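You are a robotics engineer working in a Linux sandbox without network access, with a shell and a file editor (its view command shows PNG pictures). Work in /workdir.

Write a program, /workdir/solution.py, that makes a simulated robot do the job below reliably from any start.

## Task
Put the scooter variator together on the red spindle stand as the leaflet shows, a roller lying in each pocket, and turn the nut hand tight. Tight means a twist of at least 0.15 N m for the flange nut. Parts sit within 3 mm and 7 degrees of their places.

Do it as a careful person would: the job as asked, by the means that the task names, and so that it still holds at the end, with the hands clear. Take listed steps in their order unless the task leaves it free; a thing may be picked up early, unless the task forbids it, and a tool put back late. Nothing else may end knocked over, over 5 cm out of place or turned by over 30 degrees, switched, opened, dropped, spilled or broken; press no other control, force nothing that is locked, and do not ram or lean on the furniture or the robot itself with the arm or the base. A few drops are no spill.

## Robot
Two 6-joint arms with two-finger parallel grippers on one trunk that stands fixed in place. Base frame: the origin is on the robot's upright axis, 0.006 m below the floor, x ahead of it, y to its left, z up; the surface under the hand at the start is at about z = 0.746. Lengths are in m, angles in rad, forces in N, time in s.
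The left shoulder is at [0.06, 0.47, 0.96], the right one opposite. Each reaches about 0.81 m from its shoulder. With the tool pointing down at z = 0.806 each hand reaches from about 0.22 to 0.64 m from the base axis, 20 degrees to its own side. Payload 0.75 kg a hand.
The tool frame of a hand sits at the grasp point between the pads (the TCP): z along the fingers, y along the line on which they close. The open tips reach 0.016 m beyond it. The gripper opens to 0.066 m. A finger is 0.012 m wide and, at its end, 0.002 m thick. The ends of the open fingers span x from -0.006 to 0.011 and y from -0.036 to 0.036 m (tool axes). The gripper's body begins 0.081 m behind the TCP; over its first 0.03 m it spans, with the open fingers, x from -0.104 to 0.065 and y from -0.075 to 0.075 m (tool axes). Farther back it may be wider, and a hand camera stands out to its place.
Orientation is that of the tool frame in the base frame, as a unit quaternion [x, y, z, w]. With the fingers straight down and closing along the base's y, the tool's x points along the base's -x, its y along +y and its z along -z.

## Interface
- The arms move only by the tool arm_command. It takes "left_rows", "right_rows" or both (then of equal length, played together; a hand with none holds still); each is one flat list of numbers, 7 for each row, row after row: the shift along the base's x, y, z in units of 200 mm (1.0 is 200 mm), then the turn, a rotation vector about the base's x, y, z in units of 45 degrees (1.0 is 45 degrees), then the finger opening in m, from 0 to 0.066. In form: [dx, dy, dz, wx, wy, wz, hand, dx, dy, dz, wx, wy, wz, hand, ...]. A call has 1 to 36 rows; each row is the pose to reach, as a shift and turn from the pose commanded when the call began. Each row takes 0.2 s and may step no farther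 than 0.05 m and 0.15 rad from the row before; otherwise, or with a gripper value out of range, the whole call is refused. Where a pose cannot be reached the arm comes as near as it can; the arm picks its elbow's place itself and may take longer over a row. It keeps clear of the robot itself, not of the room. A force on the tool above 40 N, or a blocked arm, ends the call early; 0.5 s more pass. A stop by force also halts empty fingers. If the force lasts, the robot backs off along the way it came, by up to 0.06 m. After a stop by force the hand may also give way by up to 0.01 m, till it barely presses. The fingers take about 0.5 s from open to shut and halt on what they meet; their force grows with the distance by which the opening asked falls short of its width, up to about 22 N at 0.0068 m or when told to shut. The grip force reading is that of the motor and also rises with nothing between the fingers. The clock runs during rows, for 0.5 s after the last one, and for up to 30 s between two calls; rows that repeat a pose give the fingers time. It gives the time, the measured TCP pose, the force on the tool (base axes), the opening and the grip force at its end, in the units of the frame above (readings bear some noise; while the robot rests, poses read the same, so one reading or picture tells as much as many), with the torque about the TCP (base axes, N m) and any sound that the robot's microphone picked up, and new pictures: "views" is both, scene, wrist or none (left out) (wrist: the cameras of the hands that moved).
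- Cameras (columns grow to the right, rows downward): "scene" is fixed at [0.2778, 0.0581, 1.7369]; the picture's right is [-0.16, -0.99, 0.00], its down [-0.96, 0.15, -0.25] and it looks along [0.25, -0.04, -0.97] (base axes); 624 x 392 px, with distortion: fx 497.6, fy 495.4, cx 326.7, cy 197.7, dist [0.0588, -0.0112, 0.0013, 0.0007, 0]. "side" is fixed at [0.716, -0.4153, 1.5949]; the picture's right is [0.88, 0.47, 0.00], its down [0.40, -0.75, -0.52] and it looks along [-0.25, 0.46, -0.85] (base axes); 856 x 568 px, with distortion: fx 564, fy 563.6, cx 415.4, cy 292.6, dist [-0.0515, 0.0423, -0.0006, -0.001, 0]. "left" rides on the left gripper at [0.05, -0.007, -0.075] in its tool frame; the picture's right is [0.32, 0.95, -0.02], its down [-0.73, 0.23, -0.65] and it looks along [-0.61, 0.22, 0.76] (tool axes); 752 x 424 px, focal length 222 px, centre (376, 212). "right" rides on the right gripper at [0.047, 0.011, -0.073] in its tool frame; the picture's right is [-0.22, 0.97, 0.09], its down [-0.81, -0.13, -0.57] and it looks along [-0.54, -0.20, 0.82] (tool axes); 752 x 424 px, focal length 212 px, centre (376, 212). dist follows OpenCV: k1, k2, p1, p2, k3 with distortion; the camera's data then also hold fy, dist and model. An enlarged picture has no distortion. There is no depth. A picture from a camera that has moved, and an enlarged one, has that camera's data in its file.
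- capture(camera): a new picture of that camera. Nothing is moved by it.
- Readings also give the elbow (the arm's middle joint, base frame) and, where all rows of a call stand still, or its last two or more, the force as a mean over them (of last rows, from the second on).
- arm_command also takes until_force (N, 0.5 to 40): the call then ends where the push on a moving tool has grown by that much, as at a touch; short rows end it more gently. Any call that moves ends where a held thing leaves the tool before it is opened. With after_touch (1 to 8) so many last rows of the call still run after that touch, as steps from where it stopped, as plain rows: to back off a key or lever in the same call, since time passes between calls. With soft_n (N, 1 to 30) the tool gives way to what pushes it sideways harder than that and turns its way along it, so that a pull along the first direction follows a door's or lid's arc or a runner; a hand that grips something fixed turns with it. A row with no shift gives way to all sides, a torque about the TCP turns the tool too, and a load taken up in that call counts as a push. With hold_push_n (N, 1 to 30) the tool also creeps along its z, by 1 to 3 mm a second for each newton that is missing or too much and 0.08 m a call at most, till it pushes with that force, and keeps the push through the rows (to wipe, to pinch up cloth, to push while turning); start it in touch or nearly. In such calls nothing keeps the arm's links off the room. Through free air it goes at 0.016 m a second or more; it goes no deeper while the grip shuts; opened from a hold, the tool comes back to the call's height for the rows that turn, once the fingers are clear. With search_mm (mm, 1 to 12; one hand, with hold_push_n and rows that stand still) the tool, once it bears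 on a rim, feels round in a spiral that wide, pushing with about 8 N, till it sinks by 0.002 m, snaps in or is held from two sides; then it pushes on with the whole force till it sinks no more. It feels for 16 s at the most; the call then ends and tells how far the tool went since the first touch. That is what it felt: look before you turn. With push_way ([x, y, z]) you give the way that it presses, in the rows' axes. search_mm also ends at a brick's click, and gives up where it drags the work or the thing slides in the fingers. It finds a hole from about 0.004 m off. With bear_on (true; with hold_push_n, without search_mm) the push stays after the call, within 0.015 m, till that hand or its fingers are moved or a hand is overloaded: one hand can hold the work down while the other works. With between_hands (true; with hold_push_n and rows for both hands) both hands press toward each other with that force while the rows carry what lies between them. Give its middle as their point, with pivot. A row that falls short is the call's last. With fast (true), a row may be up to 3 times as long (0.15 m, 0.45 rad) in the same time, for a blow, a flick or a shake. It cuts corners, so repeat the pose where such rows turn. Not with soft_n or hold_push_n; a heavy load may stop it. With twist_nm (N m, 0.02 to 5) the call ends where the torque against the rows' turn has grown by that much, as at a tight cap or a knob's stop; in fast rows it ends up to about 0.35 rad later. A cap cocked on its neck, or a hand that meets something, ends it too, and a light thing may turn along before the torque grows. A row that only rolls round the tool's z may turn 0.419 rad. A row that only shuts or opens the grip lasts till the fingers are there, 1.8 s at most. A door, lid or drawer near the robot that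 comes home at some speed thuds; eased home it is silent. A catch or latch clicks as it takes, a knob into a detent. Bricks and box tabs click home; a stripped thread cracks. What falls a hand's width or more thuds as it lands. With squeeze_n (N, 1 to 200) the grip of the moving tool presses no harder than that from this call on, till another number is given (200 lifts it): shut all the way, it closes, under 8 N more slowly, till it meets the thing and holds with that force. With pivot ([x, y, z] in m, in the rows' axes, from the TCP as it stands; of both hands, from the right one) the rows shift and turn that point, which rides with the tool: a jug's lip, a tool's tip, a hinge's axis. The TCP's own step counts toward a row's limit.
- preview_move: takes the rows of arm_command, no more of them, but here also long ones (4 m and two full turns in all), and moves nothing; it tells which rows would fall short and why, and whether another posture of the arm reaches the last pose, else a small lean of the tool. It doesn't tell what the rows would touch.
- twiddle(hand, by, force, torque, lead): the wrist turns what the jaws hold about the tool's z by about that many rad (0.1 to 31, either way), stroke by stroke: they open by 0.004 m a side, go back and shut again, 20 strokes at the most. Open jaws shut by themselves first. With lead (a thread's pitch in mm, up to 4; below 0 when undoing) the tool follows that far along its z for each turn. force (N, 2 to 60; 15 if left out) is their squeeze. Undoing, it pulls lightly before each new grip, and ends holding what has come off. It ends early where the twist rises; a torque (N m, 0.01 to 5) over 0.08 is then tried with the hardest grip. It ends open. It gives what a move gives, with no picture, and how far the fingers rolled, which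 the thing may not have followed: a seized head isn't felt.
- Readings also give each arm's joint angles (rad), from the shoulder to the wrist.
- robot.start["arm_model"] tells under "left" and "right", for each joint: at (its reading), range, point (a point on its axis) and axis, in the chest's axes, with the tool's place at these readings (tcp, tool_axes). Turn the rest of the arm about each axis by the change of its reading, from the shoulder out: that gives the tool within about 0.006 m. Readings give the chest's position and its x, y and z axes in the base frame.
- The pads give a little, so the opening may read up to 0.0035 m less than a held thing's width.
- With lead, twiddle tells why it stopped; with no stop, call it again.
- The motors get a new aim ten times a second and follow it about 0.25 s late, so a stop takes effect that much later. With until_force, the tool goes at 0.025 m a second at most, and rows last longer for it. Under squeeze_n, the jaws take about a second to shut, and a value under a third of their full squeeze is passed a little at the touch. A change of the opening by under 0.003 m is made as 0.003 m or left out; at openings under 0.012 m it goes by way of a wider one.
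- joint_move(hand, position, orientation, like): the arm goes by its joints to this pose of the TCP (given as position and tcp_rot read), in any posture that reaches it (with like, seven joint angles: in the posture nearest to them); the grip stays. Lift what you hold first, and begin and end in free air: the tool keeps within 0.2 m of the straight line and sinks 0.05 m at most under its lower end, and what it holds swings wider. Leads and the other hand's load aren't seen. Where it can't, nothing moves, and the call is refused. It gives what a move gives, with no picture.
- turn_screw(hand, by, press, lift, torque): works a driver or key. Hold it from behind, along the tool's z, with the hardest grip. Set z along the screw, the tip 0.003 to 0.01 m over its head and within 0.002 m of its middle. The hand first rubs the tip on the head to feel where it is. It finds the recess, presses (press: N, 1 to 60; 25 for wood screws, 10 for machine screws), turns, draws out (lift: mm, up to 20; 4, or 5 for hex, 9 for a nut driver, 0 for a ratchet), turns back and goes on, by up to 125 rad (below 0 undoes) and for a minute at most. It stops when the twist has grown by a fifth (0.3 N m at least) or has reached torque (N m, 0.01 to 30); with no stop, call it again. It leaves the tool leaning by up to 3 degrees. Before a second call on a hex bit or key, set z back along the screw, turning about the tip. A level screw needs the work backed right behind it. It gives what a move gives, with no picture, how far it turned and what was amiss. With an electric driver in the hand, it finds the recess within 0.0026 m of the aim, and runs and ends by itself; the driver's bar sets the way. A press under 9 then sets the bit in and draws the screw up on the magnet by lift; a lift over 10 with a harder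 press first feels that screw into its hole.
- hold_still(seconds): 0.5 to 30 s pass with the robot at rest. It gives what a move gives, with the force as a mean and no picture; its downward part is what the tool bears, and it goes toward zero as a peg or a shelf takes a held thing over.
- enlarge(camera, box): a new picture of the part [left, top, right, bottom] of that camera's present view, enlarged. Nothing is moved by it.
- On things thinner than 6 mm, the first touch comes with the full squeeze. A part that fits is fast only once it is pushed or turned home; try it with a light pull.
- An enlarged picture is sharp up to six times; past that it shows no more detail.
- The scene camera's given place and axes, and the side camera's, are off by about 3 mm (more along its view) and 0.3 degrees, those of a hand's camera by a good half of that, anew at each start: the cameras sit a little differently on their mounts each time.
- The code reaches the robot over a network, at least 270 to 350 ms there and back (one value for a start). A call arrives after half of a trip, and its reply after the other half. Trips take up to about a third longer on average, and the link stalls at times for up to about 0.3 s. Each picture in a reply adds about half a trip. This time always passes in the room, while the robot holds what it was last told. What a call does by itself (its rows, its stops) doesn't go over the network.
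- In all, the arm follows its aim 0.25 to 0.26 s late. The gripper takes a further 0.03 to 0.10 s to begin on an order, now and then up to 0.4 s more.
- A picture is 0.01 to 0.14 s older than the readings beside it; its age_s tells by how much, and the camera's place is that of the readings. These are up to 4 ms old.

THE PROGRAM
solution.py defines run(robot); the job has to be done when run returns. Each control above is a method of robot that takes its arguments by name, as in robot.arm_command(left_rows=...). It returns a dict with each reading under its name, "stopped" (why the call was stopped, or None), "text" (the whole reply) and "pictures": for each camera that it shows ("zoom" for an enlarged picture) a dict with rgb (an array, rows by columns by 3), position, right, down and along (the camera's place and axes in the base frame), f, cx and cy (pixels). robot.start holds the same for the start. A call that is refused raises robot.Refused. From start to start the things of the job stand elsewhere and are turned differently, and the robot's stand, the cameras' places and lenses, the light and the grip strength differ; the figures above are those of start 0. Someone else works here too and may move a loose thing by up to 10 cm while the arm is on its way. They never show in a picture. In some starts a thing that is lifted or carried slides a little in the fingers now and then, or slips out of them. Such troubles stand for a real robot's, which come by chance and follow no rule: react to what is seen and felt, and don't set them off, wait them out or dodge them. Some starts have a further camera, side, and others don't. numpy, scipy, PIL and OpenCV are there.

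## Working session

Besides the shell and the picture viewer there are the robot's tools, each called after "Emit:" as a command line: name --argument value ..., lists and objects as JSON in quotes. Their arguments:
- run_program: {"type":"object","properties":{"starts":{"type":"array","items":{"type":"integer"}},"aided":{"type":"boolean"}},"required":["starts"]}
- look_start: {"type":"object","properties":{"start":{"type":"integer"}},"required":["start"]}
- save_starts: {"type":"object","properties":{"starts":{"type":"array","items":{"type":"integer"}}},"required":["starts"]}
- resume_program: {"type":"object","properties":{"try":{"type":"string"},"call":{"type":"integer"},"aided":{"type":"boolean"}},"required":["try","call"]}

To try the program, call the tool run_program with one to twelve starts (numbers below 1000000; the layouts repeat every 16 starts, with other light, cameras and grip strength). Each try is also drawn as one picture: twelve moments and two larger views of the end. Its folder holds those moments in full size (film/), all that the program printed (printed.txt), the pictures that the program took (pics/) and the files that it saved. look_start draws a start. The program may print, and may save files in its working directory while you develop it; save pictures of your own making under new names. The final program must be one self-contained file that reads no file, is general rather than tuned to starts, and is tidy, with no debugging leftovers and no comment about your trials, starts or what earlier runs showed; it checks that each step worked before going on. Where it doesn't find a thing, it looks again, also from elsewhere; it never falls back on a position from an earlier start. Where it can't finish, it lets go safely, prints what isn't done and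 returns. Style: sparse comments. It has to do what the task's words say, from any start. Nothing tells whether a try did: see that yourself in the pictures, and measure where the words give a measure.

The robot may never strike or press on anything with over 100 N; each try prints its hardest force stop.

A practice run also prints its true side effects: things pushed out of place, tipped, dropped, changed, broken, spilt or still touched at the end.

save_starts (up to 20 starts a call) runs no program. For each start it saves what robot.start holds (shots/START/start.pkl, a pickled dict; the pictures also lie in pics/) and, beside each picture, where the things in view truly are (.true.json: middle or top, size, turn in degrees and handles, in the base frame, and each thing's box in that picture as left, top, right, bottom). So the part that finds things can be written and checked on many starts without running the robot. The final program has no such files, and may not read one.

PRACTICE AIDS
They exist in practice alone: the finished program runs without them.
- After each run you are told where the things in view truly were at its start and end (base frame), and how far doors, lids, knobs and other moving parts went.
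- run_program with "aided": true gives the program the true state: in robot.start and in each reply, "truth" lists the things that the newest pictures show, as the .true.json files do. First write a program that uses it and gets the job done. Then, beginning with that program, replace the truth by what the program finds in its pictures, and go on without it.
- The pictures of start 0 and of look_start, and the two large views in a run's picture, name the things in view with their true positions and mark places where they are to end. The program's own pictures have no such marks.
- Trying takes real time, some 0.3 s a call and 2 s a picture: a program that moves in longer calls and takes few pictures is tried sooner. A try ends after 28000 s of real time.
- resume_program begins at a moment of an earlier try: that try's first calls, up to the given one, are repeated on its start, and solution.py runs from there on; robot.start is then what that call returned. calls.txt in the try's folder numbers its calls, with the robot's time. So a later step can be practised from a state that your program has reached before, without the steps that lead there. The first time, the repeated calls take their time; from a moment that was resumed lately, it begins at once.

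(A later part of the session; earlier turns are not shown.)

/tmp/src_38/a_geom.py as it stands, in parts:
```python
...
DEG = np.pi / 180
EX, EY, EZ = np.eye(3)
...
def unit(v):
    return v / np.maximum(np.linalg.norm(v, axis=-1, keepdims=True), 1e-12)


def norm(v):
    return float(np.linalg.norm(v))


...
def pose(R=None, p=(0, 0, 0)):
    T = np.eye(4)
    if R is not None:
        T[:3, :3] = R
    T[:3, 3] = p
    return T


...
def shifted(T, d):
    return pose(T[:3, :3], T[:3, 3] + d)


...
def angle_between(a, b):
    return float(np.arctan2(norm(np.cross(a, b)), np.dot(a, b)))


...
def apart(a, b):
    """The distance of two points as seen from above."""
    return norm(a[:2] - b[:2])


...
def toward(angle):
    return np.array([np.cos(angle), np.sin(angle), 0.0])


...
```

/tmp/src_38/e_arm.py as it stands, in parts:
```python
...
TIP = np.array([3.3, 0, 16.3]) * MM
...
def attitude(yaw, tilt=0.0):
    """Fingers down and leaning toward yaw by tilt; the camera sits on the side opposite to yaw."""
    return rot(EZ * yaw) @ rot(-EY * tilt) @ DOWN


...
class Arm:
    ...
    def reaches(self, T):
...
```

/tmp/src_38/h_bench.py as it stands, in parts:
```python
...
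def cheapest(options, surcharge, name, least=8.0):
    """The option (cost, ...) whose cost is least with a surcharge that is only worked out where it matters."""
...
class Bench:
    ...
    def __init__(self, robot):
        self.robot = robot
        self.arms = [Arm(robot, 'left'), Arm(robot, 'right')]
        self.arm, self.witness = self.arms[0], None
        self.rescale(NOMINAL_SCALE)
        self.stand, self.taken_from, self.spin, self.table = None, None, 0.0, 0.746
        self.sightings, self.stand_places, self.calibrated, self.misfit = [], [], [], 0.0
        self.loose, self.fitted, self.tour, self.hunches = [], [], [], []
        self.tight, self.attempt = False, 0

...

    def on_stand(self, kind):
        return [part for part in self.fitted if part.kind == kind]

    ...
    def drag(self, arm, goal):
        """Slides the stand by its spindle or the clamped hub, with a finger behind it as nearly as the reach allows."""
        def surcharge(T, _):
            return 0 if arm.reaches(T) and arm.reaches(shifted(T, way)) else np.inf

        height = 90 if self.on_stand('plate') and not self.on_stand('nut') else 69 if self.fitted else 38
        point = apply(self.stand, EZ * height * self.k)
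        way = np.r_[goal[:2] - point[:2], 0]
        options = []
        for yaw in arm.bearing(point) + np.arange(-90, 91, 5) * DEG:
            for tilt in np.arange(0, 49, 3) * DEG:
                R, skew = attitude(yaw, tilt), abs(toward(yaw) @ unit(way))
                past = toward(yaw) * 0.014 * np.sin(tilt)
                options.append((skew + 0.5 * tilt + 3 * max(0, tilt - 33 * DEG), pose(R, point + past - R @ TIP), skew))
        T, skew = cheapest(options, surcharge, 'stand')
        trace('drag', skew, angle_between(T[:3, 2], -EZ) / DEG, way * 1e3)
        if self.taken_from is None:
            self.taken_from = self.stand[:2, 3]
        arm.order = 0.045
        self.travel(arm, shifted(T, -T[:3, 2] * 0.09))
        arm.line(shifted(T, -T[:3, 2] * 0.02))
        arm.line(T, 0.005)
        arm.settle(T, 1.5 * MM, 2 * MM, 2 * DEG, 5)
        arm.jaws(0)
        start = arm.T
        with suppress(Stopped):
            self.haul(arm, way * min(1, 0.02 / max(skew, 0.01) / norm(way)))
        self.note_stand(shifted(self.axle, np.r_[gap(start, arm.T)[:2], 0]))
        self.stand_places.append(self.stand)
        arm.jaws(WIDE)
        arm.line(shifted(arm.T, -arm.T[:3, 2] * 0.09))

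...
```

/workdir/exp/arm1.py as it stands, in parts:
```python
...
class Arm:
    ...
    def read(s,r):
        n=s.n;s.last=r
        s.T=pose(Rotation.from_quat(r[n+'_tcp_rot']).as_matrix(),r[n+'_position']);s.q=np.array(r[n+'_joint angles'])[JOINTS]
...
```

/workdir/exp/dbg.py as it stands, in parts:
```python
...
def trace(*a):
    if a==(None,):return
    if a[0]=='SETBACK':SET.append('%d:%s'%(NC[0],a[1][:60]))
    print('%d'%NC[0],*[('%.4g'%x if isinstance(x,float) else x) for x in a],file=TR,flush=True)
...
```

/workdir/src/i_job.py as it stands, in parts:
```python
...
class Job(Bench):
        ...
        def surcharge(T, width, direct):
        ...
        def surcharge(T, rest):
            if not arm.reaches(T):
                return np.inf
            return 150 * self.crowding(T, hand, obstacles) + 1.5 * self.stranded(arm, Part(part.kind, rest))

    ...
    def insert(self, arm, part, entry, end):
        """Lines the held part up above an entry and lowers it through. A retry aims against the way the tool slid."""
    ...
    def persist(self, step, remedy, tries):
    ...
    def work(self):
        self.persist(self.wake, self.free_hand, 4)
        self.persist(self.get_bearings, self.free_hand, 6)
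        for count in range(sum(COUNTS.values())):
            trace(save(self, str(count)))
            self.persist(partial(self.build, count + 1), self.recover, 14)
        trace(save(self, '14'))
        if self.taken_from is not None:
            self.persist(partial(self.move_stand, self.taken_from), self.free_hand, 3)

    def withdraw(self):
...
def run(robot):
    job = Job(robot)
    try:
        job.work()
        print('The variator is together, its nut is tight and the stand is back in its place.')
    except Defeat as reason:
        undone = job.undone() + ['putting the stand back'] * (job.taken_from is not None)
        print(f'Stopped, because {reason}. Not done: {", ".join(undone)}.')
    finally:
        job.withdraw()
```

```bash
cd /workdir && cat src/e_arm.py
```

```text
# ---------------------------------------------------------------- the arms

JOINTS = [0, 1, 3, 4, 5, 6]
DOWN = np.diag([-1.0, 1, -1])
TIP = np.array([3.3, 0, 16.3]) * MM
WIDE = 0.066
HAND = [((-32, 32), (-75, 75), (-200, -81)), ((32, 66), (-28, 28), (-95, -74)), ((-112, -32), (-28, 28), (-135, -95))]
HAND_CORNERS = np.array([(x, y, z) for xs, ys, zs in HAND for x in xs for y in ys for z in zs]) * MM


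class Trouble(Exception):
    """A step did not work out."""


class Stopped(Trouble):
    """The robot ended a move early."""


class Defeat(Exception):
    """The job cannot be finished."""


def attitude(yaw, tilt=0.0):
    """Fingers down and leaning toward yaw by tilt; the camera sits on the side opposite to yaw."""
    return rot(EZ * yaw) @ rot(-EY * tilt) @ DOWN


def finger_shape(opening, grow=-0.1):
    s = Shape(1, 2)
    for half in (np.eye(3), MIRROR):
        out = np.array([0, opening / 2 / MM, 0])
        tip = np.array([(8.24, 0, 16.44), (-1.6, -0.1, 16.22), (8.22, 1.79, 16.44), (-1.6, 1.79, 16.22)]) + out
        root = np.array([(23.86, 8.74, -65), (-30.63, 8.07, -65), (24.63, 37.74, -65), (-30.63, 37.74, -65)]) + out
        s.line([tip[0], tip[1], (tip[1] + root[1]) / 2], half)
        s.line([tip[2], 0.6 * tip[2] + 0.4 * root[2]], half)
        s.solid(np.vstack([tip, root]), half, grow)
        s.box((10, 27.5), out[1] + np.array([6.5, 38]), (-64, -46), half, grow)
    return s


def hand_shape(opening):
    s = finger_shape(opening)
    for box in HAND:
        s.box(*box)
    return s


def reading_pose(reply, side):
    return pose(Rotation.from_quat(reply[side + '_tcp_rot']).as_matrix(), reply[side + '_position'])


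class Chain:
    def __init__(self, start, side):
        model = start['arm_model'][side]
        chest = pose(Rotation.from_matrix(np.array(start['chest axes']).T).as_matrix(), start['chest position'])
        self.at, self.limits = np.array(model['at'])[JOINTS], np.array(model['range'])[JOINTS]
        self.points = apply(chest, np.array(model['point'])[JOINTS])
        self.axes = unit(np.array(model['axis'])[JOINTS] @ chest[:3, :3].T)
        self.home = chest @ pose(Rotation.from_matrix(np.array(model['tool_axes']).T).as_matrix(), model['tcp'])
        self.shoulder, self.wrist = self.points[1], apply(inv(self.home), self.points[4])
        self.reach = norm(self.points[2] - self.points[1]) + norm(self.points[4] - self.points[2])

    def frames(self, q):
        R, p, axes, points = np.eye(3), np.zeros(3), [], []
        for axis, point, angle in zip(self.axes, self.points, q - self.at):
            axes.append(R @ axis)
            points.append(R @ point + p)
            R = R @ rot(axis * angle)
            p = points[-1] - R @ point
        return pose(R, p) @ self.home, np.array(axes), np.array(points)

    def fk(self, q):
        return self.frames(q)[0]

    def jacobian(self, q):
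        T, axes, points = self.frames(q)
        return np.vstack([np.cross(axes, T[:3, 3] - points).T, axes.T])

    def ik(self, T, q):
        for _ in range(30):
            miss = gap(self.fk(q), T)
            if np.abs(miss).max() < 1e-5:
                break
            J = self.jacobian(q)
            step = np.linalg.solve(J.T @ J + 1e-5 * np.eye(6), J.T @ miss)
            q = q + step / max(1, np.abs(step).max() / 0.4)
        return q

    def solve(self, T):
        """The elbow-up posture for a pose."""
        before, after = (heading(apply(A, self.wrist) - self.shoulder) for A in (self.home, T))
        q = np.array([self.at[0] + self.axes[0, 2] * wrap(after - before), 0.6, 1.2, 0, 1.2, 0])
        A, axes, _ = self.frames(q)
        across = A[:3, :3].T @ turn_onto(T[:3, 2], A[:3, 2]) @ T[:3, 0]
        q[5] = heading(across) * (axes[5] @ A[:3, 2])
        return wrap(self.ik(T, q))


class Arm:
    """One arm. Poses are where the tool truly is, as far as the calibration knows; q are joint readings."""

    FRICTION = np.array([2.4, 14.5, 5.5, 1.7, 2.5, 1.8]) * 1e-3
    SAG = np.array([0, 39, 24, 0, 45, 0]) * 1e-3
    SCATTER = np.array([0.5, 1.5, 2.5, 1.2, 2.0, 2.0]) * 1e-3
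    BREAKAWAY = np.array([0.5, 0.5, 3, 3, 8, 6]) * 1e-3
    SUBSETS = np.array([[bool(k >> j & 1) for j in range(6)] for k in range(1, 64)])

    def __init__(self, robot, side):
        self.robot, self.side, self.sign = robot, side, 1 if side == 'left' else -1
        self.chain = Chain(robot.start, side)
        self.offsets, self.shift, self.bend = np.zeros(6), np.zeros(3), np.eye(4)
        self.trim, self.friction = np.zeros(6), self.FRICTION.copy()
        self.order, self.grip, self.aim, self.adrift = WIDE, 0.0, reading_pose(robot.start, side), True
        self.note(robot.start)
        self.given_mount = inv(reading_pose(robot.start, side)) @ camera_pose(robot.start['pictures'][side])
        self.mount, self.mount_score, self.pictures = self.given_mount, 0.6, 1

    def note(self, reply):
        self.reply, self.opening = reply, reply[self.side + '_opening']
        self.q = self.chain.ik(reading_pose(reply, self.side), np.array(reply[self.side + '_joint angles'])[JOINTS])

    def pose_at(self, q):
        return shifted(self.chain.fk(q + self.offsets) @ self.bend, self.shift)

    @property
    def T(self):
        return self.pose_at(self.q)

    @property
    def holding(self):
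        return self.grip > 0 and abs(self.opening - self.grip) < 0.0035

    @property
    def twist(self):
        """The torque with which the tool turns what it holds about its z."""
        return -float(self.T[:3, 2] @ self.reply[self.side + '_moment'])

    def joints_for(self, T, near=None):
        T = shifted(T, -self.shift) @ inv(self.bend)
        return (self.chain.solve(T) if near is None else self.chain.ik(T, near + self.offsets)) - self.offsets

    def slack(self, T):
        """How much farther the wrist could reach."""
        return self.chain.reach - norm(apply(T, self.chain.wrist) - self.shift - self.chain.shoulder)

    def bearing(self, point):
        return heading(point - self.chain.shoulder)

    def reaches(self, T):
        if self.slack(T) < 0.012:
            return False
        q = self.joints_for(T)
        low, high = self.chain.limits.T
        spare = np.array([0.1, 0.02, 0.1, 0.1, 0.1, 0.15])
        return bool(norm(gap(self.pose_at(q), T)) < 1e-3 and q[4] > 0.2 and abs(q[3]) < 1.3
                    and np.all((q > low + spare) & (q < high - spare)))

    def lead(self, q, way):
        """The aim that brings the joints to q against gravity and friction when they come the given way."""
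        return q + self.SAG * self.chain.jacobian(q)[2] + self.trim + way * self.friction

    def sync(self):
        """Gives the robot a known aim, from which the rows count. A stopped or shortened move leaves it unknown."""
        self.trim, self.friction = np.zeros(6), self.FRICTION.copy()
        aim = self.chain.fk(self.lead(self.q, 0))
        self.note(self.robot.joint_move(hand=self.side, position=aim[:3, 3].tolist(),
                                        orientation=Rotation.from_matrix(aim[:3, :3]).as_quat().tolist(),
                                        like=np.insert(self.q, 2, 0).tolist()))
        self.aim, self.adrift = aim, bool(self.reply['stopped'])

    def command(self, aims, **options):
        rows, last = [], self.aim
        for aim in aims:
            step = gap(last, aim)
            n = int(max(norm(step[:3]) / 0.048, norm(step[3:]) / 0.145)) + 1
            rows += [moved(last, step * k / n) for k in range(1, n)] + [aim]
            last = aim
        for i in range(0, len(rows), 36):
            batch = rows[i:i + 36]
            flat = [np.r_[gap(self.aim, aim) / np.repeat([0.2, 45 * DEG], 3), self.order] for aim in batch]
            self.note(self.robot.arm_command(**{self.side + '_rows': np.ravel(flat).round(9).tolist()}, **options))
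            self.aim, self.adrift = batch[-1], self.adrift or 'out of reach' in self.reply['text']
            if self.reply['stopped']:
                self.aim, self.adrift = reading_pose(self.reply, self.side), True
                raise Stopped(self.reply['stopped'])
            if self.grip and not self.holding:
                raise Trouble('the fingers have lost their hold')

    def follow(self, path, learn=True, way=None, **options):
        ways = np.clip(np.diff([self.q] + path, axis=0) * len(path) / 0.004, -1, 1) if way is None else [way]
        self.command([self.chain.fk(self.lead(q, w)) for q, w in zip(path, ways)], **options)
        if learn:
            miss = np.clip(path[-1] - self.q, -0.012, 0.012)
            self.trim = np.clip(self.trim + 0.25 * miss, -0.03, 0.03)
            self.friction = np.clip(self.friction + 0.12 * miss * ways[-1], 0.4 * self.FRICTION, 1.4 * self.FRICTION)

    def relax(self):
        self.follow([self.q], False)

    def line(self, T, step=0.012, **options):
        A, path = self.T, [self.q]
        way = gap(A, T)
        n = int(max(norm(way[:3]) / step, norm(way[3:]) / 0.1)) + 1
        for k in range(1, n + 1):
            path.append(self.joints_for(moved(A, way * k / n), path[-1]))
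        self.follow(path[1:], **options)

    def swing(self, T, step=0.026):
        """Goes straight through free air, easing in and out, and turns the tool the way its joints allow."""
        start, way, path = self.T[:3, 3], self.joints_for(T) - self.q, []
        n = int(max(norm(T[:3, 3] - start) / step, np.abs(way).max() / 0.09)) + 2
        for share in np.sin(np.pi / 2 * np.arange(1, n + 1) / n) ** 2:
            q = self.q + way * share
            A = pose(self.pose_at(q)[:3, :3], start + (T[:3, 3] - start) * share)
            path.append(self.joints_for(self.within_reach(A, 0.01), q))
        self.follow(path)

    def within_reach(self, T, slack=0.02):
        while self.slack(T) < slack:
            T = shifted(T, -0.002 * toward(self.bearing(T[:3, 3])))
        return T

    def nudge(self, miss, tolerance):
        """Corrects a small miss with those joints that do it with the least scatter."""
        J, miss = self.chain.jacobian(self.q + self.offsets) / tolerance[:, None], miss / tolerance
        scatter = (J ** 2).sum(0) * self.SCATTER ** 2
        steps = np.zeros(self.SUBSETS.shape)
        for step, used in zip(steps, self.SUBSETS):
            A = J[:, used]
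            step[used] = np.linalg.solve(A.T @ A + 0.002 * np.diag((A ** 2).sum(0)), A.T @ miss)
        step = steps[np.argmin(((steps @ J.T - miss) ** 2).sum(1) + self.SUBSETS @ scatter)]
        self.follow([self.q + step], way=np.clip(step / self.BREAKAWAY, -1, 1))

    def settle(self, T, across=0.6 * MM, height=1.2 * MM, turn=1.0 * DEG, tries=12):
        tolerance = np.array([across, across, height, turn, turn, turn])
        for _ in range(tries):
            miss = gap(self.T, T)
            if np.all(np.abs(miss) < tolerance):
                return
            if norm(miss[:3]) > 0.004 or norm(miss[3:]) > 5 * DEG:
                self.line(T, 0.004)
            else:
                self.nudge(miss, tolerance)

    def jaws(self, opening):
        self.order, self.grip = float(np.clip(opening, 0, WIDE)), 0.0
        self.command([self.aim] * 2)

    def roll(self, angle, pitch=0.0, **options):
        angles = np.linspace(0, angle, int(abs(angle) / 0.14) + 3)[1:]
        self.command([self.aim @ spun(a, pitch * a / (2 * np.pi)) for a in angles], **options)

    def look(self, centre, radius):
        """An enlarged picture of a ball in the room from the hand's camera."""
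        whole = View(self.robot.start['pictures'][self.side], self.T @ self.mount)
        picture = enlarge(self.robot, self.side, whole, centre, radius)
        camera = camera_pose(picture)
        drift = gap(self.given_mount, inv(reading_pose(self.reply, self.side)) @ camera)
        if norm(drift[:3]) < MM:
            self.pictures += 1
            self.given_mount = moved(self.given_mount, drift / self.pictures)
        self.q = self.chain.ik(camera @ inv(self.given_mount), self.q)
        view = View(picture, self.T @ self.mount)
        view.blockers = [(finger_shape(self.opening, 0.7), self.T)]
        return view

    def find_mount(self):
        """Corrects the camera's place on the hand by the edges of the fingers."""
        view = self.look(apply(self.T, (0, 0, -0.005)), 0.028)
        view.T, view.blockers = self.given_mount, []
        fingers = finger_shape(self.opening, -0.4)
        fingers.points = fingers.points - view.eye
        fingers.hulls = []
        given = pose(None, view.eye)
        prior = stiffness(1.5 * MM, 0.15 * DEG)
        starts = [shifted(given, view.T[:3, :3] @ (x, y, 2 * z) * MM) for x, y, z in product(range(-4, 5, 2), repeat=3)]
        fit = max((refine(view, fingers, T, prior, given) for T in starts), key=lambda f: f.score)
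        if fit.score > self.mount_score:
            self.mount, self.mount_score = given @ inv(fit.T) @ view.T, fit.score
        return fit.score > 0.75
```

```bash
cd /workdir && sed -n 1,329p src/i_job.py
```

```text
# ---------------------------------------------------------------- the job

ROLL = 2.7   # the wrist's turn to either side for a stroke on the nut


class Job(Bench):
    def __init__(self, robot):
        super().__init__(robot)
        self.target = self.held = self.lost_at = None
        self.tried = []

    # ------------------------------------------------------------ choosing a grip

    def grips(self, kind):
        """Ways to pinch a part: closing axis, width and whether the part can be put in when held so."""
        if kind == 'roller':
            return [(EZ, 14, True), (-EZ, 14, True)] + [(toward(a * DEG), 18, False) for a in range(0, 360, 30)]
        if kind == 'piece':
            return [(sign * axis, width, axis is EY)
                    for axis, width in ((EY, 19), (EX, 11), (EZ, 16)) for sign in (1, -1)]
        angles = {'nut': range(0, 360, 60), 'sheave': range(30, 360, 60)}.get(kind, range(0, 360, 15))
        return [(toward(a * DEG), WIDTH[kind], True) for a in angles]

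    def strain(self, arm, T, roll=0.0):
        """How awkward a tool pose is for the arm."""
        turn, slack = wrap(heading(-T[:3, 0]) - arm.bearing(T[:3, 3])), arm.slack(T)
        return 0.05 * abs(turn - roll) + 10 * max(0, 0.022 - slack) + 10 * (abs(turn) > 2.8 or slack < 0.012)

    def best_seat(self, arm, kind, hold):
        rise, roll = EZ * (ENTRIES[kind][0] + 10) * self.k, ROLL * (kind == 'nut')
        return min(((self.strain(arm, shifted(self.axle @ seat @ inv(hold), rise), roll), seat)
                    for seat in self.seats(kind)), key=lambda option: option[0])

    def obstacles(self, but):
        things = [('stand', self.stand)] + [(p.kind, p.T) for p in self.loose + self.fitted if p is not but]
        return np.vstack([PLINTH] + [apply(T, self.shapes[kind].points[::3]) for kind, T in things])

    def crowding(self, T, hand, obstacles):
        """What the hand lacks of a safe distance from the table and from other things."""
        low = apply(T, HAND_CORNERS)[:, 2].min() - self.table
        return max(0, 0.004 - hand.distance(apply(inv(T), obstacles))) + 5 * max(0, 0.018 - low)

    def put_downs(self, kind, hold):
        """Ways to put a part so held on a level: cost, the tool's pose and the pose in which the part comes to rest."""
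        def grounded(R):
            return pose(R, -R @ shape.centre * [1, 1, 0] - EZ * (shape.points @ R[2]).min())

        shape, ways = self.shapes[kind], []
        ups = [rot(EZ * a * DEG) @ up
               for up in RESTS[kind] for a in range(0, 360, 60 if kind == 'nut' and up[0] else 360)]
        for up in (up for up in ups if hold[2, :3] @ up < 0):
            R, amiss = upright(up), angle_between(up, ups[0])
            for lean in range(-ROCK[kind], ROCK[kind] + 1, 6):
                T = grounded(R @ rot(hold[1, :3] * lean * DEG)) @ inv(hold)
                if T[2, 2] < -0.5 and apply(T, HAND_CORNERS)[:, 2].min() > 0.018:
                    ways.append((2 * amiss + 0.03 * abs(lean), T, grounded(R)))
        return ways

    def plan_grasp(self, arm, part, limit=8.0):
        """The tool's pose for a grasp, the width there, and whether the part can go straight to its seat."""
        def surcharge(T, width, direct):
            if not arm.reaches(T):
                return np.inf
            hold = self.levelled(kind, inv(T) @ part.T)
            if direct:
                sequel = min(self.best_seat(arm, kind, hold)[0], 2)
            else:
                sequel = 0.5 * min((way[0] for way in self.put_downs(kind, hold)), default=np.inf)
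            return sequel + 150 * self.crowding(T, hands[width], obstacles)

        kind, centre, options = part.kind, self.middle(part), []
        pinch = apply(part.T, np.array(PINCH[kind]) * self.k) + 1.5 * MM * EZ * (kind == 'roller')
        top = part.T[:3, :3] @ RESTS[kind][0]
        skews = (0, -15, 15) if apart(centre, arm.chain.shoulder) > 0.66 else (0,)
        for (axis, width, fitting), skew in product(self.grips(kind), skews):
            y = rot(EZ * skew * DEG) @ part.T[:3, :3] @ axis
            for tilt in np.arange(-57, 58, 3) * DEG if abs(y[2]) < 0.6 else ():
                z = rot(y * tilt) @ unit(y * y[2] - EZ)
                R = np.c_[np.cross(y, z), y, z]
                T = pose(R, pinch + y * ((centre - pinch) @ y) - R @ (TIP * [kind != 'nut', 1, 1]))
                lean = abs(np.arcsin(z @ part.T[:3, 2])) if kind == 'roller' else angle_between(z, -top)
                direct = fitting and not skew and lean <= LEAN[kind] * DEG
                cost = (lean if direct else 1.6 + 0.2 * lean + 0.2 * (not fitting)) + 0.3 * angle_between(z, -EZ)
                cost += self.strain(arm, T) + 0.04 * abs(skew) + 0.3 * sum((y @ before) ** 8 for before in self.tried)
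                by_flange = kind == 'nut' and lean > 55 * DEG
                options.append((cost, T, (25 if by_flange else width) * self.k, direct))
        hands = {width: hand_shape(width + 0.01) for width in {option[2] for option in options}}
        obstacles = self.obstacles(part)
        T, width, direct = cheapest(options, surcharge, kind, limit)
        trace('grasp', kind, angle_between(T[:3, 2], -EZ) / DEG, arm.joints_for(T), direct, self.crowding(T, hands[width], obstacles))
        return T, width, direct

    def stranded(self, arm, part):
        """Whether a part lies on its side so that the arm has no grasp with which to set it upright."""
        with suppress(Trouble):
            if abs(part.T[2, :3] @ RESTS[part.kind][0]) < 0.5:
                self.plan_grasp(arm, part, 2.9)
            return False
        return True

    def levelled(self, kind, hold):
        """A roller counts as turned about its axis so that the fingers come from its top."""
        return hold @ spun(heading(-hold[2, :3])) if kind == 'roller' else hold

    # ------------------------------------------------------------ picking

    def pick(self, arm, part):
        """Takes hold of a part. Tells whether it can go to its seat as it is held."""
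        T = self.plan_grasp(arm, part)[0]
        arm.swing(arm.within_reach(shifted(T, -T[:3, 2] * 0.045 + 0.04 * EZ), 0.012))
        arm.line(shifted(T, -T[:3, 2] * 0.035))
        self.spot(arm, part)
        again, width, direct = self.plan_grasp(arm, part)
        if norm(gap(T, again)[3:]) > 0.4:
            arm.line(shifted(T, -T[:3, 2] * 0.08))
            arm.swing(shifted(again, -again[:3, 2] * 0.08))
        T, arm.order = again, width + 0.01
        self.tried.append(T[:3, 1])
        arm.line(shifted(T, -T[:3, 2] * 0.016), 0.006)
        arm.settle(shifted(T, -T[:3, 2] * 0.016), 2 * MM, 4 * MM, 2 * DEG, 6)
        arm.line(shifted(T, -T[:3, 2] * 0.001), 0.004)
        self.pinch(arm, part, T, width, 0.003 if direct else 0.007)
        self.tried.pop()
        self.loose.remove(part)
        if self.entered(part.kind, part.T) is None:
            away = EZ * 2 if apart(self.middle(part), self.stand[:3, 3]) < 0.06 else EZ - arm.T[:3, 2]
            arm.line(shifted(arm.T, away * 0.012), 0.005)
            self.check_hold(arm, part)
        return direct

    def pinch(self, arm, part, T, width, excess=0.003):
        arm.settle(T, (0.6 if part.kind == 'nut' else 1.2) * MM, 1.2 * MM, 1.2 * DEG, 8)
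        if norm(gap(arm.T, T)[:3]) > 0.006:
            raise Trouble(f'the fingers do not get round the {part.kind}')
        part.hold = inv(arm.T) @ part.T
        arm.jaws(0)
        trace('shut', arm.opening * 1e3, width * 1e3, arm.reply[arm.side + '_grip_force'], gap(T, arm.T)[:3] * 1e3, arm.reply[arm.side + '_force'])
        if not -0.003 < arm.opening - width < excess:
            raise Trouble(f'the grip missed the {part.kind}')
        self.held, arm.grip = part, arm.opening

    def check_hold(self, arm, part):
        shape, before = self.shapes[part.kind], part.hold
        view = self.past_stand(arm.look(apply(arm.T @ before, shape.centre), shape.radius * 0.85 + 0.008))
        guesses = [arm.T @ pose(rot(EY * a * DEG), TIP) @ pose(None, -TIP) @ before for a in (-12, -6, 0, 6, 12)]
        fit = locate(view, shape, guesses, 0.006, stiffness(0.002, [3 * DEG, 10 * DEG, 5 * DEG], arm.T[:3, :3]))
        if fit.score > 0.45 and fit.count > 40:
            hold = inv(arm.T) @ fit.T
            if part.kind in ROUND:
                hold[:3, :3] = turn_onto(before[:3, 2], hold[:3, 2]) @ before[:3, :3]
            trace('hold change', gap(before, hold)[:3] * 1e3, gap(before, hold)[3:] / DEG)
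            part.hold = hold
        part.hold = self.levelled(part.kind, part.hold)

    def carry(self, arm, part, T):
        """Takes the held part to a tool pose, no higher than the things on the way call for."""
        shape, obstacles = self.shapes[part.kind], self.obstacles(part)
        hang = max(A[2, 3] - apply(A @ part.hold, shape.points)[:, 2].min() for A in (arm.T, T))
        unknown = 0.06 if any(self.missing(kind) for kind in ('boss',) + LARGE if kind != part.kind) else 0.025
        short = shifted(T, np.r_[unit(arm.T[:2, 3] - T[:2, 3]) * (0.09 + shape.radius), 0])
        for stop in (short, T)[apart(arm.T[:3, 3], T[:3, 3]) < 0.11 + shape.radius:]:
            way = np.linspace(arm.T[:2, 3], stop[:2, 3], 20)
            near = cdist(obstacles[:, :2], way).min(1) < shape.radius + 0.025
            height = obstacles[near, 2].max(initial=self.table + unknown) + hang + 0.015
            if stop is short:
                stop[2, 3] = height
            self.travel(arm, arm.within_reach(stop, 0.012), height - self.table, 0.018)

    def set_down(self, arm, part, room=0.04):
        """Puts the held part on the table within easy reach, as nearly upright as the grip allows."""
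        def surcharge(T, rest):
            if not arm.reaches(T):
                return np.inf
            return 150 * self.crowding(T, hand, obstacles) + 1.5 * self.stranded(arm, Part(part.kind, rest))

        radius, ways = self.shapes[part.kind].radius, self.put_downs(part.kind, part.hold)
        obstacles, hand, options = self.obstacles(part), hand_shape(arm.opening + 0.012), []
        for x, y in product((0.33, 0.3), (0.15, 0.19, 0.23, 0.28)):
            spot = np.array([x - radius, arm.sign * y, self.table])
            cramped = 20 * max(0, radius + room - cdist(obstacles[:, :2], [spot[:2]]).min())
            for (cost, *poses), yaw in product(ways, range(0, 360, 15)):
                T, rest = pose(rot(EZ * yaw * DEG), spot) @ poses
                options.append((cost + cramped + self.strain(arm, T), T, rest))
        T, rest = cheapest(options, surcharge, 'table')
        trace('set down', angle_between(T[:3, 2], -EZ) / DEG, arm.joints_for(T), rest[2, :3], rest[:3, 3] * 1e3, self.crowding(T, hand, obstacles))
        self.carry(arm, part, shifted(T, 0.018 * EZ))
        self.press(arm, T, 0)
        part.T, part.quality, self.held = rest, SURE, None
        self.loose.append(part)
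        arm.jaws(arm.opening + 0.012)
        arm.line(shifted(arm.T, 0.02 * EZ - arm.T[:3, 2] * 0.03), 0.006)

    # ------------------------------------------------------------ placing

    def press(self, arm, T, push=0.007):
        """Lowers the tool to a pose, aiming by up to push beyond it if it is held up. Returns the height left."""
        high, goal, extra = arm.T[2, 3] - T[2, 3], 0.0, 0.0
        while high > 0.0008 and extra <= push:
            goal = max(high - 0.008, 0) if not extra else max(high - 0.003, 0) - extra
            arm.line(shifted(T, EZ * goal), 0.003, learn=False)
            before, high = high, arm.T[2, 3] - T[2, 3]
            trace('press', goal * 1e3, gap(T, arm.T) * 1e3, arm.reply[arm.side + '_force'], arm.opening)
            extra = extra + 0.003 if before - high < 0.0015 else 0.0
        if goal < 0:
            arm.relax()
        return high

    def poised(self, part, rise):
        """The tool's pose that has the held part so high above its seat."""
        return self.axle @ shifted(part.seat, EZ * rise * self.k) @ inv(part.hold)

    def rise(self, arm, part):
        return (arm.T[2, 3] - self.poised(part, 0)[2, 3]) / self.k

    def insert(self, arm, part, entry, end):
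        """Lines the held part up above an entry and lowers it through. A retry aims against the way the tool slid."""
        # A piece on its rib turns the sheave along toward the plate's notch; held outward, it clears the notch's end.
        into_notch = part.kind == 'piece' and not end
        aside = outward = (self.axle @ part.seat)[:3, 0] * 0.8 * MM * into_notch
        for attempt, swerve in enumerate((0, 80, -80, 0)):
            if attempt or part.kind == 'piece' and not 1 < self.rise(arm, part) - entry < 8:
                arm.line(self.poised(part, entry + 5), 0.004)
            self.check_hold(arm, part)
            doubt = (1 if part.kind in LARGE else 3) * MM
            view = self.check_stand(arm, (self.shapes[part.kind], arm.T @ part.hold), doubt=doubt)
            if into_notch:
                self.spin += self.notch_turn(self.past_stand(view), part.seat)
            height = entry + 3 if attempt else min(entry + 3, self.rise(arm, part) + 1)
            arm.settle(shifted(self.poised(part, height), aside), 0.5 * MM, 1.8 * MM)
            trace('entry', entry, gap(self.poised(part, height), arm.T) * 1e3, arm.reply[arm.side + '_force'])
            goal = shifted(self.poised(part, end), aside)
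            if self.press(arm, shifted(goal, outward * (1 + attempt))) < 2 * MM:
                return
            self.check_hold(arm, part)
            if self.rise(arm, part) < end + 2:
                return
            aside = outward + toward(heading(gap(arm.T, goal)) + swerve * DEG) * 0.8 * MM
        raise Trouble(f'the {part.kind} does not go in')

    def place(self, arm, part):
        kind, entries, before = part.kind, ENTRIES[part.kind], len(self.fitted)
        part.seat = self.entered(kind, part.T)
        if part.seat is None:
            part.seat = self.best_seat(arm, kind, part.hold)[1]
            self.carry(arm, part, self.poised(part, entries[0] + 12))
        ends = [rise + 3 for rise in entries[1:]] + [{'roller': 5, 'nut': 7}.get(kind, 0)]
        for entry, end in zip(entries, ends):
            if not end or self.rise(arm, part) > end + 1:
                self.insert(arm, part, entry, end)
        if kind == 'nut':
            self.tighten(arm, part)
        self.let_go(arm)
        self.take_stock(arm, kind)
        if len(self.fitted) <= before:
            raise Trouble(f'the {kind} does not sit in its place')

    def let_go(self, arm):
        self.held = None
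        arm.jaws(arm.opening + 0.008)
        arm.line(arm.within_reach(shifted(arm.T, EZ * 0.028), 0.008), 0.005)

    def tighten(self, arm, part):
        """Screws the held nut down, stroke by stroke, until it stands up to the twist."""
        for _ in range(14):
            arm.line(shifted(arm.T, -EZ * max(0.0015, (self.rise(arm, part) - 4) * self.k)), learn=False)
            try:
                arm.roll(max(arm.q[5] + ROLL - 0.2, 0), PITCH, twist_nm=0.08)
                trace('stroke', self.rise(arm, part), arm.twist, arm.reply[arm.side + '_force'])
            except Stopped as stop:
                if 'torque' not in str(stop):
                    raise
                self.tight = self.pull_tight(arm)
                return
            self.regrip(arm, part)
        raise Trouble('the nut does not get tight')

    def pull_tight(self, arm):
        """Turns in small steps till the twist is ample or the flats prise the fingers apart; tells if it is tight."""
        twists = []
        while len(twists) < 16 and arm.q[5] > -ROLL - 0.2 and arm.opening < arm.grip + MM:
            arm.roll(0.06)
            twists.append(arm.twist)
            if len(twists) >= 3 and not 0.1 < np.mean(twists[-3:]) < 0.3:
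                break
        trace('twists', np.round(twists, 2).tolist(), arm.opening, arm.grip)
        return len(twists) >= 3 and np.mean(sorted(twists)[-3:]) > 0.22

    def regrip(self, arm, part):
        """Opens, turns the wrist back and takes the nut by its flats again."""
        shape, T = self.shapes['nut'], arm.T @ part.hold
        arm.jaws(0.03)
        arm.roll(arm.q[5] - ROLL + 0.15)
        view = self.past_stand(arm.look(apply(T, shape.centre), 0.02))
        guesses = [pose(rot(EZ * a * DEG), T[:3, 3]) for a in range(0, 60, 10)]
        self.note_part(arm, part, locate(view, shape, guesses, 0.006, stiffness(0.003, [DEG, DEG, 8 * DEG])))
        self.note_stand(pose(self.axle[:3, :3], np.r_[part.T[:2, 3], self.stand[2, 3]]))
        yaw = heading(-arm.T[:3, 0]) - 0.2
        R = attitude(yaw + wrap(heading(part.T[:3, 1]) - yaw, 60 * DEG))
        part.T = pose(rot(EZ * heading(part.T[:3, 0])), part.T[:3, 3])
        self.pinch(arm, part, pose(R, part.T[:3, 3] + EZ * (PINCH['nut'][2] * self.k + TIP[2])), WIDTH['nut'] * self.k)

    # ------------------------------------------------------------ the course of the work

    def wake(self):
        for arm in self.arms:
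            self.park(arm)
        for arm in self.arms:
            for bearing in (30, 45, 15):
                arm.jaws(0.035)
                if arm.find_mount():
                    break
                self.overlook(self.switch(arm), self.tiles(arm, [bearing], [0.4])[0], 1)
        self.find_stand(self.arm)

    def get_bearings(self):
        """Calibrates each arm on the stand and looks its side of the table over."""
        while len(self.calibrated) < len(self.arms):
            self.move_stand(WORK_PLACE)
            arm = self.switch(next(arm for arm in [self.arm] + self.arms if arm not in self.calibrated))
            for distance, turn, tilt in ((0.16, 0, 0), (0.1, -110, 0), (0.1, 110, 0), (0.12, 0, 25), (0.085, 0, 0)):
                self.sight_stand(arm, distance, turn * DEG, tilt * DEG)
                self.expect_stand_at_hand()
            for point in self.tiles(arm, (42, 17), (0.35, 0.47, 0.59, 0.71)):
                self.survey(arm, point)
            self.calibrated.append(arm)
        self.plan_tour(np.array([0.55, 0.2 * self.arm.sign]))
```

```bash
cd /workdir && ls runs | tail -15; ls runs/038_192* | head -30; cat runs/038_192*/printed.txt | head -30; cat exp/m4.py; cat build.py
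```

```text
037_start188
037_start189
037_start191
038_start192
038_start193
038_start194
038_start195
038_start196
038_start197
038_start198
038_start200
038_start201
038_start202
038_start206
038_start207
exec(open('/workdir/exp/m1.py').read().split("if __name__")[0])
for d in sorted(glob.glob('/workdir/runs/037_*')):
    job=state(sorted(glob.glob(d+'/state_*'))[0]);job.rescale(job.scale)
    print(d[-3:],job.taken_from*1e3,job.stand_places[0][:2,3]*1e3)
job=state(sorted(glob.glob('/workdir/runs/037_start176/state_*'))[0]);job.rescale(job.scale);arm=job.arms[1]
for h in (38,69):
  for dy in (0,-20,-40):
    row=[]
    for tilt in np.array((24,33,39,45,48,54,60))*DEG:
        far=0
        for x in np.arange(.4,.7,.005):
            p=np.array([x,0,job.table+h*job.k]);yaw=arm.bearing(p)+dy*DEG;R=attitude(yaw,tilt)
            if arm.reaches(pose(R,p+toward(yaw)*.014*np.sin(tilt)-R@TIP)):far=x
        near=1
        for x in np.arange(.6,.28,-.005):
            p=np.array([x,0,job.table+h*job.k]);yaw=arm.bearing(np.array([.57,0,0]))+dy*DEG;R=attitude(yaw,tilt)
            if arm.reaches(pose(R,p+toward(yaw)*.014*np.sin(tilt)-R@TIP)):near=x
        row.append('%d:%.0f-%.0f'%(round(tilt/DEG),near*1e3,far*1e3))
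    print(h,dy,*row)
for dy in (30,47,60):
    row=[]
    for tilt in np.array((0,15,24,33,39,48))*DEG:
        ok=[]
        for x in np.arange(.28,.7,.005):
            p=np.array([x,0,job.table+69*job.k]);yaw=arm.bearing(np.array([.57,0,0]))+dy*DEG;R=attitude(yaw,tilt)
            if arm.reaches(pose(R,p+toward(yaw)*.014*np.sin(tilt)-R@TIP)):ok.append(x*1e3)
        row.append('%d:%.0f-%.0f'%(round(tilt/DEG),min(ok,default=0),max(ok,default=0)))
    print('yaw',round(yaw/DEG),*row)
import sys,glob,base64,zlib,re
# build.py final | dev [state.pkl] [extra]
s=''.join(open(f).read() for f in sorted(glob.glob('/workdir/src/*.py')))
if sys.argv[1]=='final':s=re.sub(r'(?m)^ *trace\(.*\n','',s)
else:
    s+=''.join(open('/workdir/exp/%s.py'%f).read() for f in['dbg']+[a for a in sys.argv[2:] if '/' not in a])
    for a in sys.argv[2:]:
        if '/' in a:
            f=sorted(glob.glob(a))[-1];c=int(f.split('state_')[1][:4]);print(f,c)
            s+='\nCALL=%d\nSTATE=%r\n'%(c,base64.b64encode(zlib.compress(open(f,'rb').read())).decode())
compile(s,'s','exec');open('/workdir/solution.py','w').write(s)ls: cannot access 'runs/038_192*': No such file or directory
cat: 'runs/038_192*/printed.txt': No such file or directory
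```

```bash
cd /workdir && cat exp/ed.py && python3 - <<'E'
import sys;sys.path.insert(0,'exp')
from ed import *
f='/workdir/src/h_bench.py'
s=open(f).read()
def rep(a,b):
    global s
    assert s.count(a)==1,a
    s=s.replace(a,b)
rep("self.stand, self.taken_from, self.spin, self.table = None, None, 0.0, 0.746","self.stand, self.spin, self.table = None, 0.0, 0.746")
rep('''        def surcharge(T, _):
            return 0 if arm.reaches(T) and arm.reaches(shifted(T, way)) else np.inf
''','''        def surcharge(T, share, _):
            return 0 if arm.reaches(T) and arm.reaches(shifted(T, way * share)) else np.inf
''')
rep('''            for tilt in np.arange(0, 49, 3) * DEG:
                R, skew = attitude(yaw, tilt), abs(toward(yaw) @ unit(way))
                past = toward(yaw) * 0.014 * np.sin(tilt)
                options.append((skew + 0.5 * tilt + 3 * max(0, tilt - 33 * DEG), pose(R, point + past - R @ TIP), skew))
        T, skew = cheapest(options, surcharge, 'stand')
        trace('drag', skew, angle_between(T[:3, 2], -EZ) / DEG, way * 1e3)
        if self.taken_from is None:
            self.taken_from = self.stand[:2, 3]
''','''            for tilt in np.arange(0, 58, 3) * DEG:
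                R, skew = attitude(yaw, tilt), abs(toward(yaw) @ unit(way))
                T = pose(R, point + toward(yaw) * 0.014 * np.sin(tilt) - R @ TIP)
                cost = skew + 0.5 * tilt + 3 * max(0, tilt - 33 * DEG)
                options += [(cost + 1.5 * (1 - share), T, share, skew) for share in (1, 0.6, 0.3)]
        T, share, skew = cheapest(options, surcharge, 'stand')
        trace('drag', share, skew, angle_between(T[:3, 2], -EZ) / DEG, way * 1e3)
''')
rep("way * min(1, 0.02 / max(skew, 0.01) / norm(way))","way * min(share, 0.02 / max(skew, 0.01) / norm(way))")
rep('''    def on_stand(self, kind):''','''    @property
    def home(self):
        """Where the stand was first seen."""
        return self.stand_places[0][:2, 3]

    def on_stand(self, kind):''')
open(f,'w').write(s)
f='/workdir/src/i_job.py'
s=open(f).read()
rep('''        if self.taken_from is not None:
            self.persist(partial(self.move_stand, self.taken_from), self.free_hand, 3)
''','''        self.persist(partial(self.move_stand, self.home), self.free_hand, 3)
''')
rep('''        undone = job.undone() + ['putting the stand back'] * (job.taken_from is not None)
''','''        astray = job.stand is not None and apart(job.stand[:3, 3], job.home) > 0.015
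        undone = job.undone() + ['putting the stand back'] * bool(astray)
''')
open(f,'w').write(s)
E
grep -n "taken_from" -r src exp/*.py | head; grep -n "\.home\b\|home =\| home," src/*.py; sed -n 55,80p runs/038_start192/calls.txt | cut -c1-220; cat exp/dbg.py
```

```text
def sub(f,a,b):
    f='/workdir/'+f;s=open(f).read();assert s.count(a)==1,(f,s.count(a),a);open(f,'w').write(s.replace(a,b))
def between(f,a,b,new):
    f='/workdir/'+f;s=open(f).read();i=s.index(a);j=s.index(b,i+1) if b else len(s);open(f,'w').write(s[:i]+new+s[j:])
exp/m4.py:4:    print(d[-3:],job.taken_from*1e3,job.stand_places[0][:2,3]*1e3)
exp/t_back.py:8:    job.taken_from=home=np.array([.55,.05]);print('home',home*1e3)
src/e_arm.py:61:        self.home = chest @ pose(Rotation.from_matrix(np.array(model['tool_axes']).T).as_matrix(), model['tcp'])
src/e_arm.py:62:        self.shoulder, self.wrist = self.points[1], apply(inv(self.home), self.points[4])
src/e_arm.py:72:        return pose(R, p) @ self.home, np.array(axes), np.array(points)
src/e_arm.py:93:        before, after = (heading(apply(A, self.wrist) - self.shoulder) for A in (self.home, T))
src/h_bench.py:524:        shape, home = self.shapes[kind], self.axle @ seat
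src/i_job.py:404:        self.persist(partial(self.move_stand, self.home), self.free_hand, 3)
src/i_job.py:419:        astray = job.stand is not None and apart(job.stand[:3, 3], job.home) > 0.015
55 94.6 s arm_command
56 95.0 s enlarge
57 97.8 s arm_command
58 99.1 s arm_command
59 99.4 s enlarge
60 101.3 s arm_command
61 103.6 s arm_command
62 105.3 s arm_command
63 107.5 s arm_command
64 109.4 s arm_command
65 110.9 s arm_command
66 112.5 s arm_command
67 114.2 s arm_command
68 115.9 s arm_command
69 117.5 s arm_command
70 118.8 s arm_command
71 120.3 s arm_command
72 122.8 s arm_command
73 124.2 s arm_command
74 126.9 s arm_command
75 128.3 s arm_command
76 128.7 s enlarge
77 130.6 s arm_command
78 135.3 s arm_command
79 139.6 s arm_command
80 140.0 s enlarge


# ---------------------------------------------------------------- development only
import pickle,time,traceback,os,resource,io,base64,zlib
np.set_printoptions(precision=1,suppress=True,linewidth=200)
TR=open('trace.txt','w');NP=[0];NC=[0];JOB=[None];QUIET=[0];SET=[]
def trace(*a):
    if a==(None,):return
    if a[0]=='SETBACK':SET.append('%d:%s'%(NC[0],a[1][:60]))
    print('%d'%NC[0],*[('%.4g'%x if isinstance(x,float) else x) for x in a],file=TR,flush=True)
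def overlay(view,items,text):
    im=np.ascontiguousarray(view.rgb[...,::-1])
    for S,T in items:
        if T is None:continue
        X,D=view.shown(S,T)
        if not len(X):continue
        _,uv,n=view.outline(X,D,T);off,cl=view.nearest_edges(uv,n,1.5)
        for u,o,c in zip(uv,off,cl):cv2.circle(im,tuple(np.rint(u*16).astype(int).tolist()),16,(0,255,0) if c>.3 and abs(o)<1.5 else (0,0,255),-1,cv2.LINE_AA,4)
    NP[0]+=1;text='%d %s'%(NC[0],text)
    cv2.putText(im,text,(5,24),0,.8,(0,0,0),5);cv2.putText(im,text,(5,24),0,.8,(0,255,255),2)
    cv2.imwrite('o%04d_%03d.jpg'%(NC[0],NP[0]),im,[cv2.IMWRITE_JPEG_QUALITY,80])
def kind_of(S):return next((k for k,v in JOB[0].shapes.items() if v is S),'group')
_locate=locate;_recognise=recognise;_note_part=Bench.note_part;_scan=Bench.scan;_init=Job.__init__
def locate(view,shape,guesses,*a,**k):
    f=_locate(view,shape,guesses,*a,**k)
    if not QUIET[0]:
        g=gap(guesses[len(guesses)//2],f.T)
        trace('  locate',kind_of(shape),'%.2f %.2f'%(f.score,f.closure),f.count,f.T[:3,3]*1e3,'d',g[:3]*1e3,g[3:]/DEG)
        overlay(view,[(shape,f.T)],'%s %.2f'%(kind_of(shape),f.score))
    return f
def recognise(view,kind,shape,*a):
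    QUIET[0]+=1;f=_recognise(view,kind,shape,*a);QUIET[0]-=1
    if not QUIET[0]:
        trace('  recognise',kind,'%.2f %.2f'%(f.score,f.closure),f.count,*([] if f.T is None else [f.T[:3,3]*1e3,angle_between(f.T[:3,2],EZ)/DEG]))
        overlay(view,[(shape,f.T)],'%s %.2f'%(kind,f.score))
    return f
def scan(*a):
    QUIET[0]+=1
    try:return _scan(*a)
    finally:QUIET[0]-=1
def init(self,r):JOB[0]=self;_init(self,r)
Bench.scan=scan;Job.__init__=init
class Spy:
    def __init__(s,r):s.r=r;s.start=r.start;s.Refused=r.Refused;s.time=0
    def __getattr__(s,n):
        def call(**k):
            try:r=getattr(s.r,n)(**k)
            except s.Refused as e:trace('REFUSED',n,e);raise
            if NC[0]==2000:NC[0]+=1;raise Defeat('the cap on calls is reached')
            NC[0]+=1;s.time=r.get('time',s.time)
            extra=[l for l in r['text'].split('\n') if not l.startswith(('time','left_','right_','chest','left joints','right joints','truth'))]
            if extra and n not in('enlarge','capture'):trace('   >',n,' | '.join(extra)[:400])
            return r
        return call
class Pk(pickle.Pickler):
    def persistent_id(s,o):
        if isinstance(o,Spy):return 'robot'
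        if isinstance(o,type) and globals().get(o.__name__) is o and o in(Job,Arm,Chain,Part):return o.__name__
def save(job,name):
    shapes,job.shapes=job.shapes,None
    pics={s:{k:v for k,v in job.robot.start['pictures'][s].items() if k!='rgb'} for s in('left','right')}
    for a in job.arms:a.reply={k:v for k,v in a.reply.items() if k!='pictures'}
    Pk(open('state_%04d_%s.pkl'%(NC[0],name),'wb'),2).dump((job,pics));job.shapes=shapes
def load(robot,blob):
    class Un(pickle.Unpickler):
        def persistent_load(s,n):return robot if n=='robot' else globals()[n]
    job,pics=Un(io.BytesIO(zlib.decompress(base64.b64decode(blob)))).load();job.rescale(job.scale)
    robot.start=dict(robot.start);robot.start['pictures']={s:dict(v,rgb=np.zeros((424,752,3),np.uint8)) for s,v in pics.items()}
    return job
_run=run
def run(robot):
    t0=time.time();robot=Spy(robot)
    try:
        if 'STATE' in globals():
            NC[0]=CALL;job=JOB[0]=load(robot,STATE)
            if 'rest' in globals():rest(job)
            else:
                Job.wake=Job.get_bearings=lambda s:None
                try:job.work()
                finally:job.withdraw()
        else:_run(robot)
        save(JOB[0],'end')
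    except Exception:
        trace(traceback.format_exc());print(traceback.format_exc().strip().split('\n')[-1][-150:])
    print('calls %d sim %.0f real %.0f cpu %.0f'%(NC[0],robot.time,time.time()-t0,time.process_time()),len(SET),'setbacks')
def plan_picture(clearance,taken,pts,a,b):
    im=np.zeros(taken.shape+(3,),np.uint8);im[clearance<.015]=(0,70,70);im[clearance<0]=(0,0,130);im[taken>0]=255
    cv2.polylines(im,[np.int32(pts[:,::-1])],False,(0,255,0),1);cv2.circle(im,tuple(np.int32(pts[0,::-1]).tolist()),2,(255,255,0),-1)
    cv2.putText(im,'%d %.2f %.2f'%(NC[0],a,b),(2,12),0,.4,(0,160,255),1);cv2.imwrite('plan%04d.png'%NC[0],im)
    return 'toll %.3f %.3f'%(a,b)
```

```bash
cd /workdir && python3 build.py dev && python3 -c "import ast;ast.parse(open('solution.py').read())" && cat sb.sh tr.sh
```

```text
#!/bin/bash
for d in /workdir/runs/$1_start*; do echo -n "${d##*start}: "; grep SETBACK $d/trace.txt | sed -e 's/ SETBACK /:/' -e 's/stopped in row [0-9]* ([a-z]* hand): //' -e 's/; the commanded.*//' -e 's/the //g' -e 's/ is not where it was/ gone/' -e 's/ does not sit in its place/ unseated/' -e 's/held thing left tool/SLIP/' -e 's/grip missed/missed/' -e 's/ does not go in/ stuck/' | cut -c1-40 | tr '\n' ',' ; echo; done
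#!/bin/bash
# tr.sh run_start from to [width]
awk -v a=$2 -v b=$3 '$1>=a && $1<=b' /workdir/runs/${1/_/_start}/trace.txt | sed 's/  */ /g' | cut -c1-${4:-125}
```

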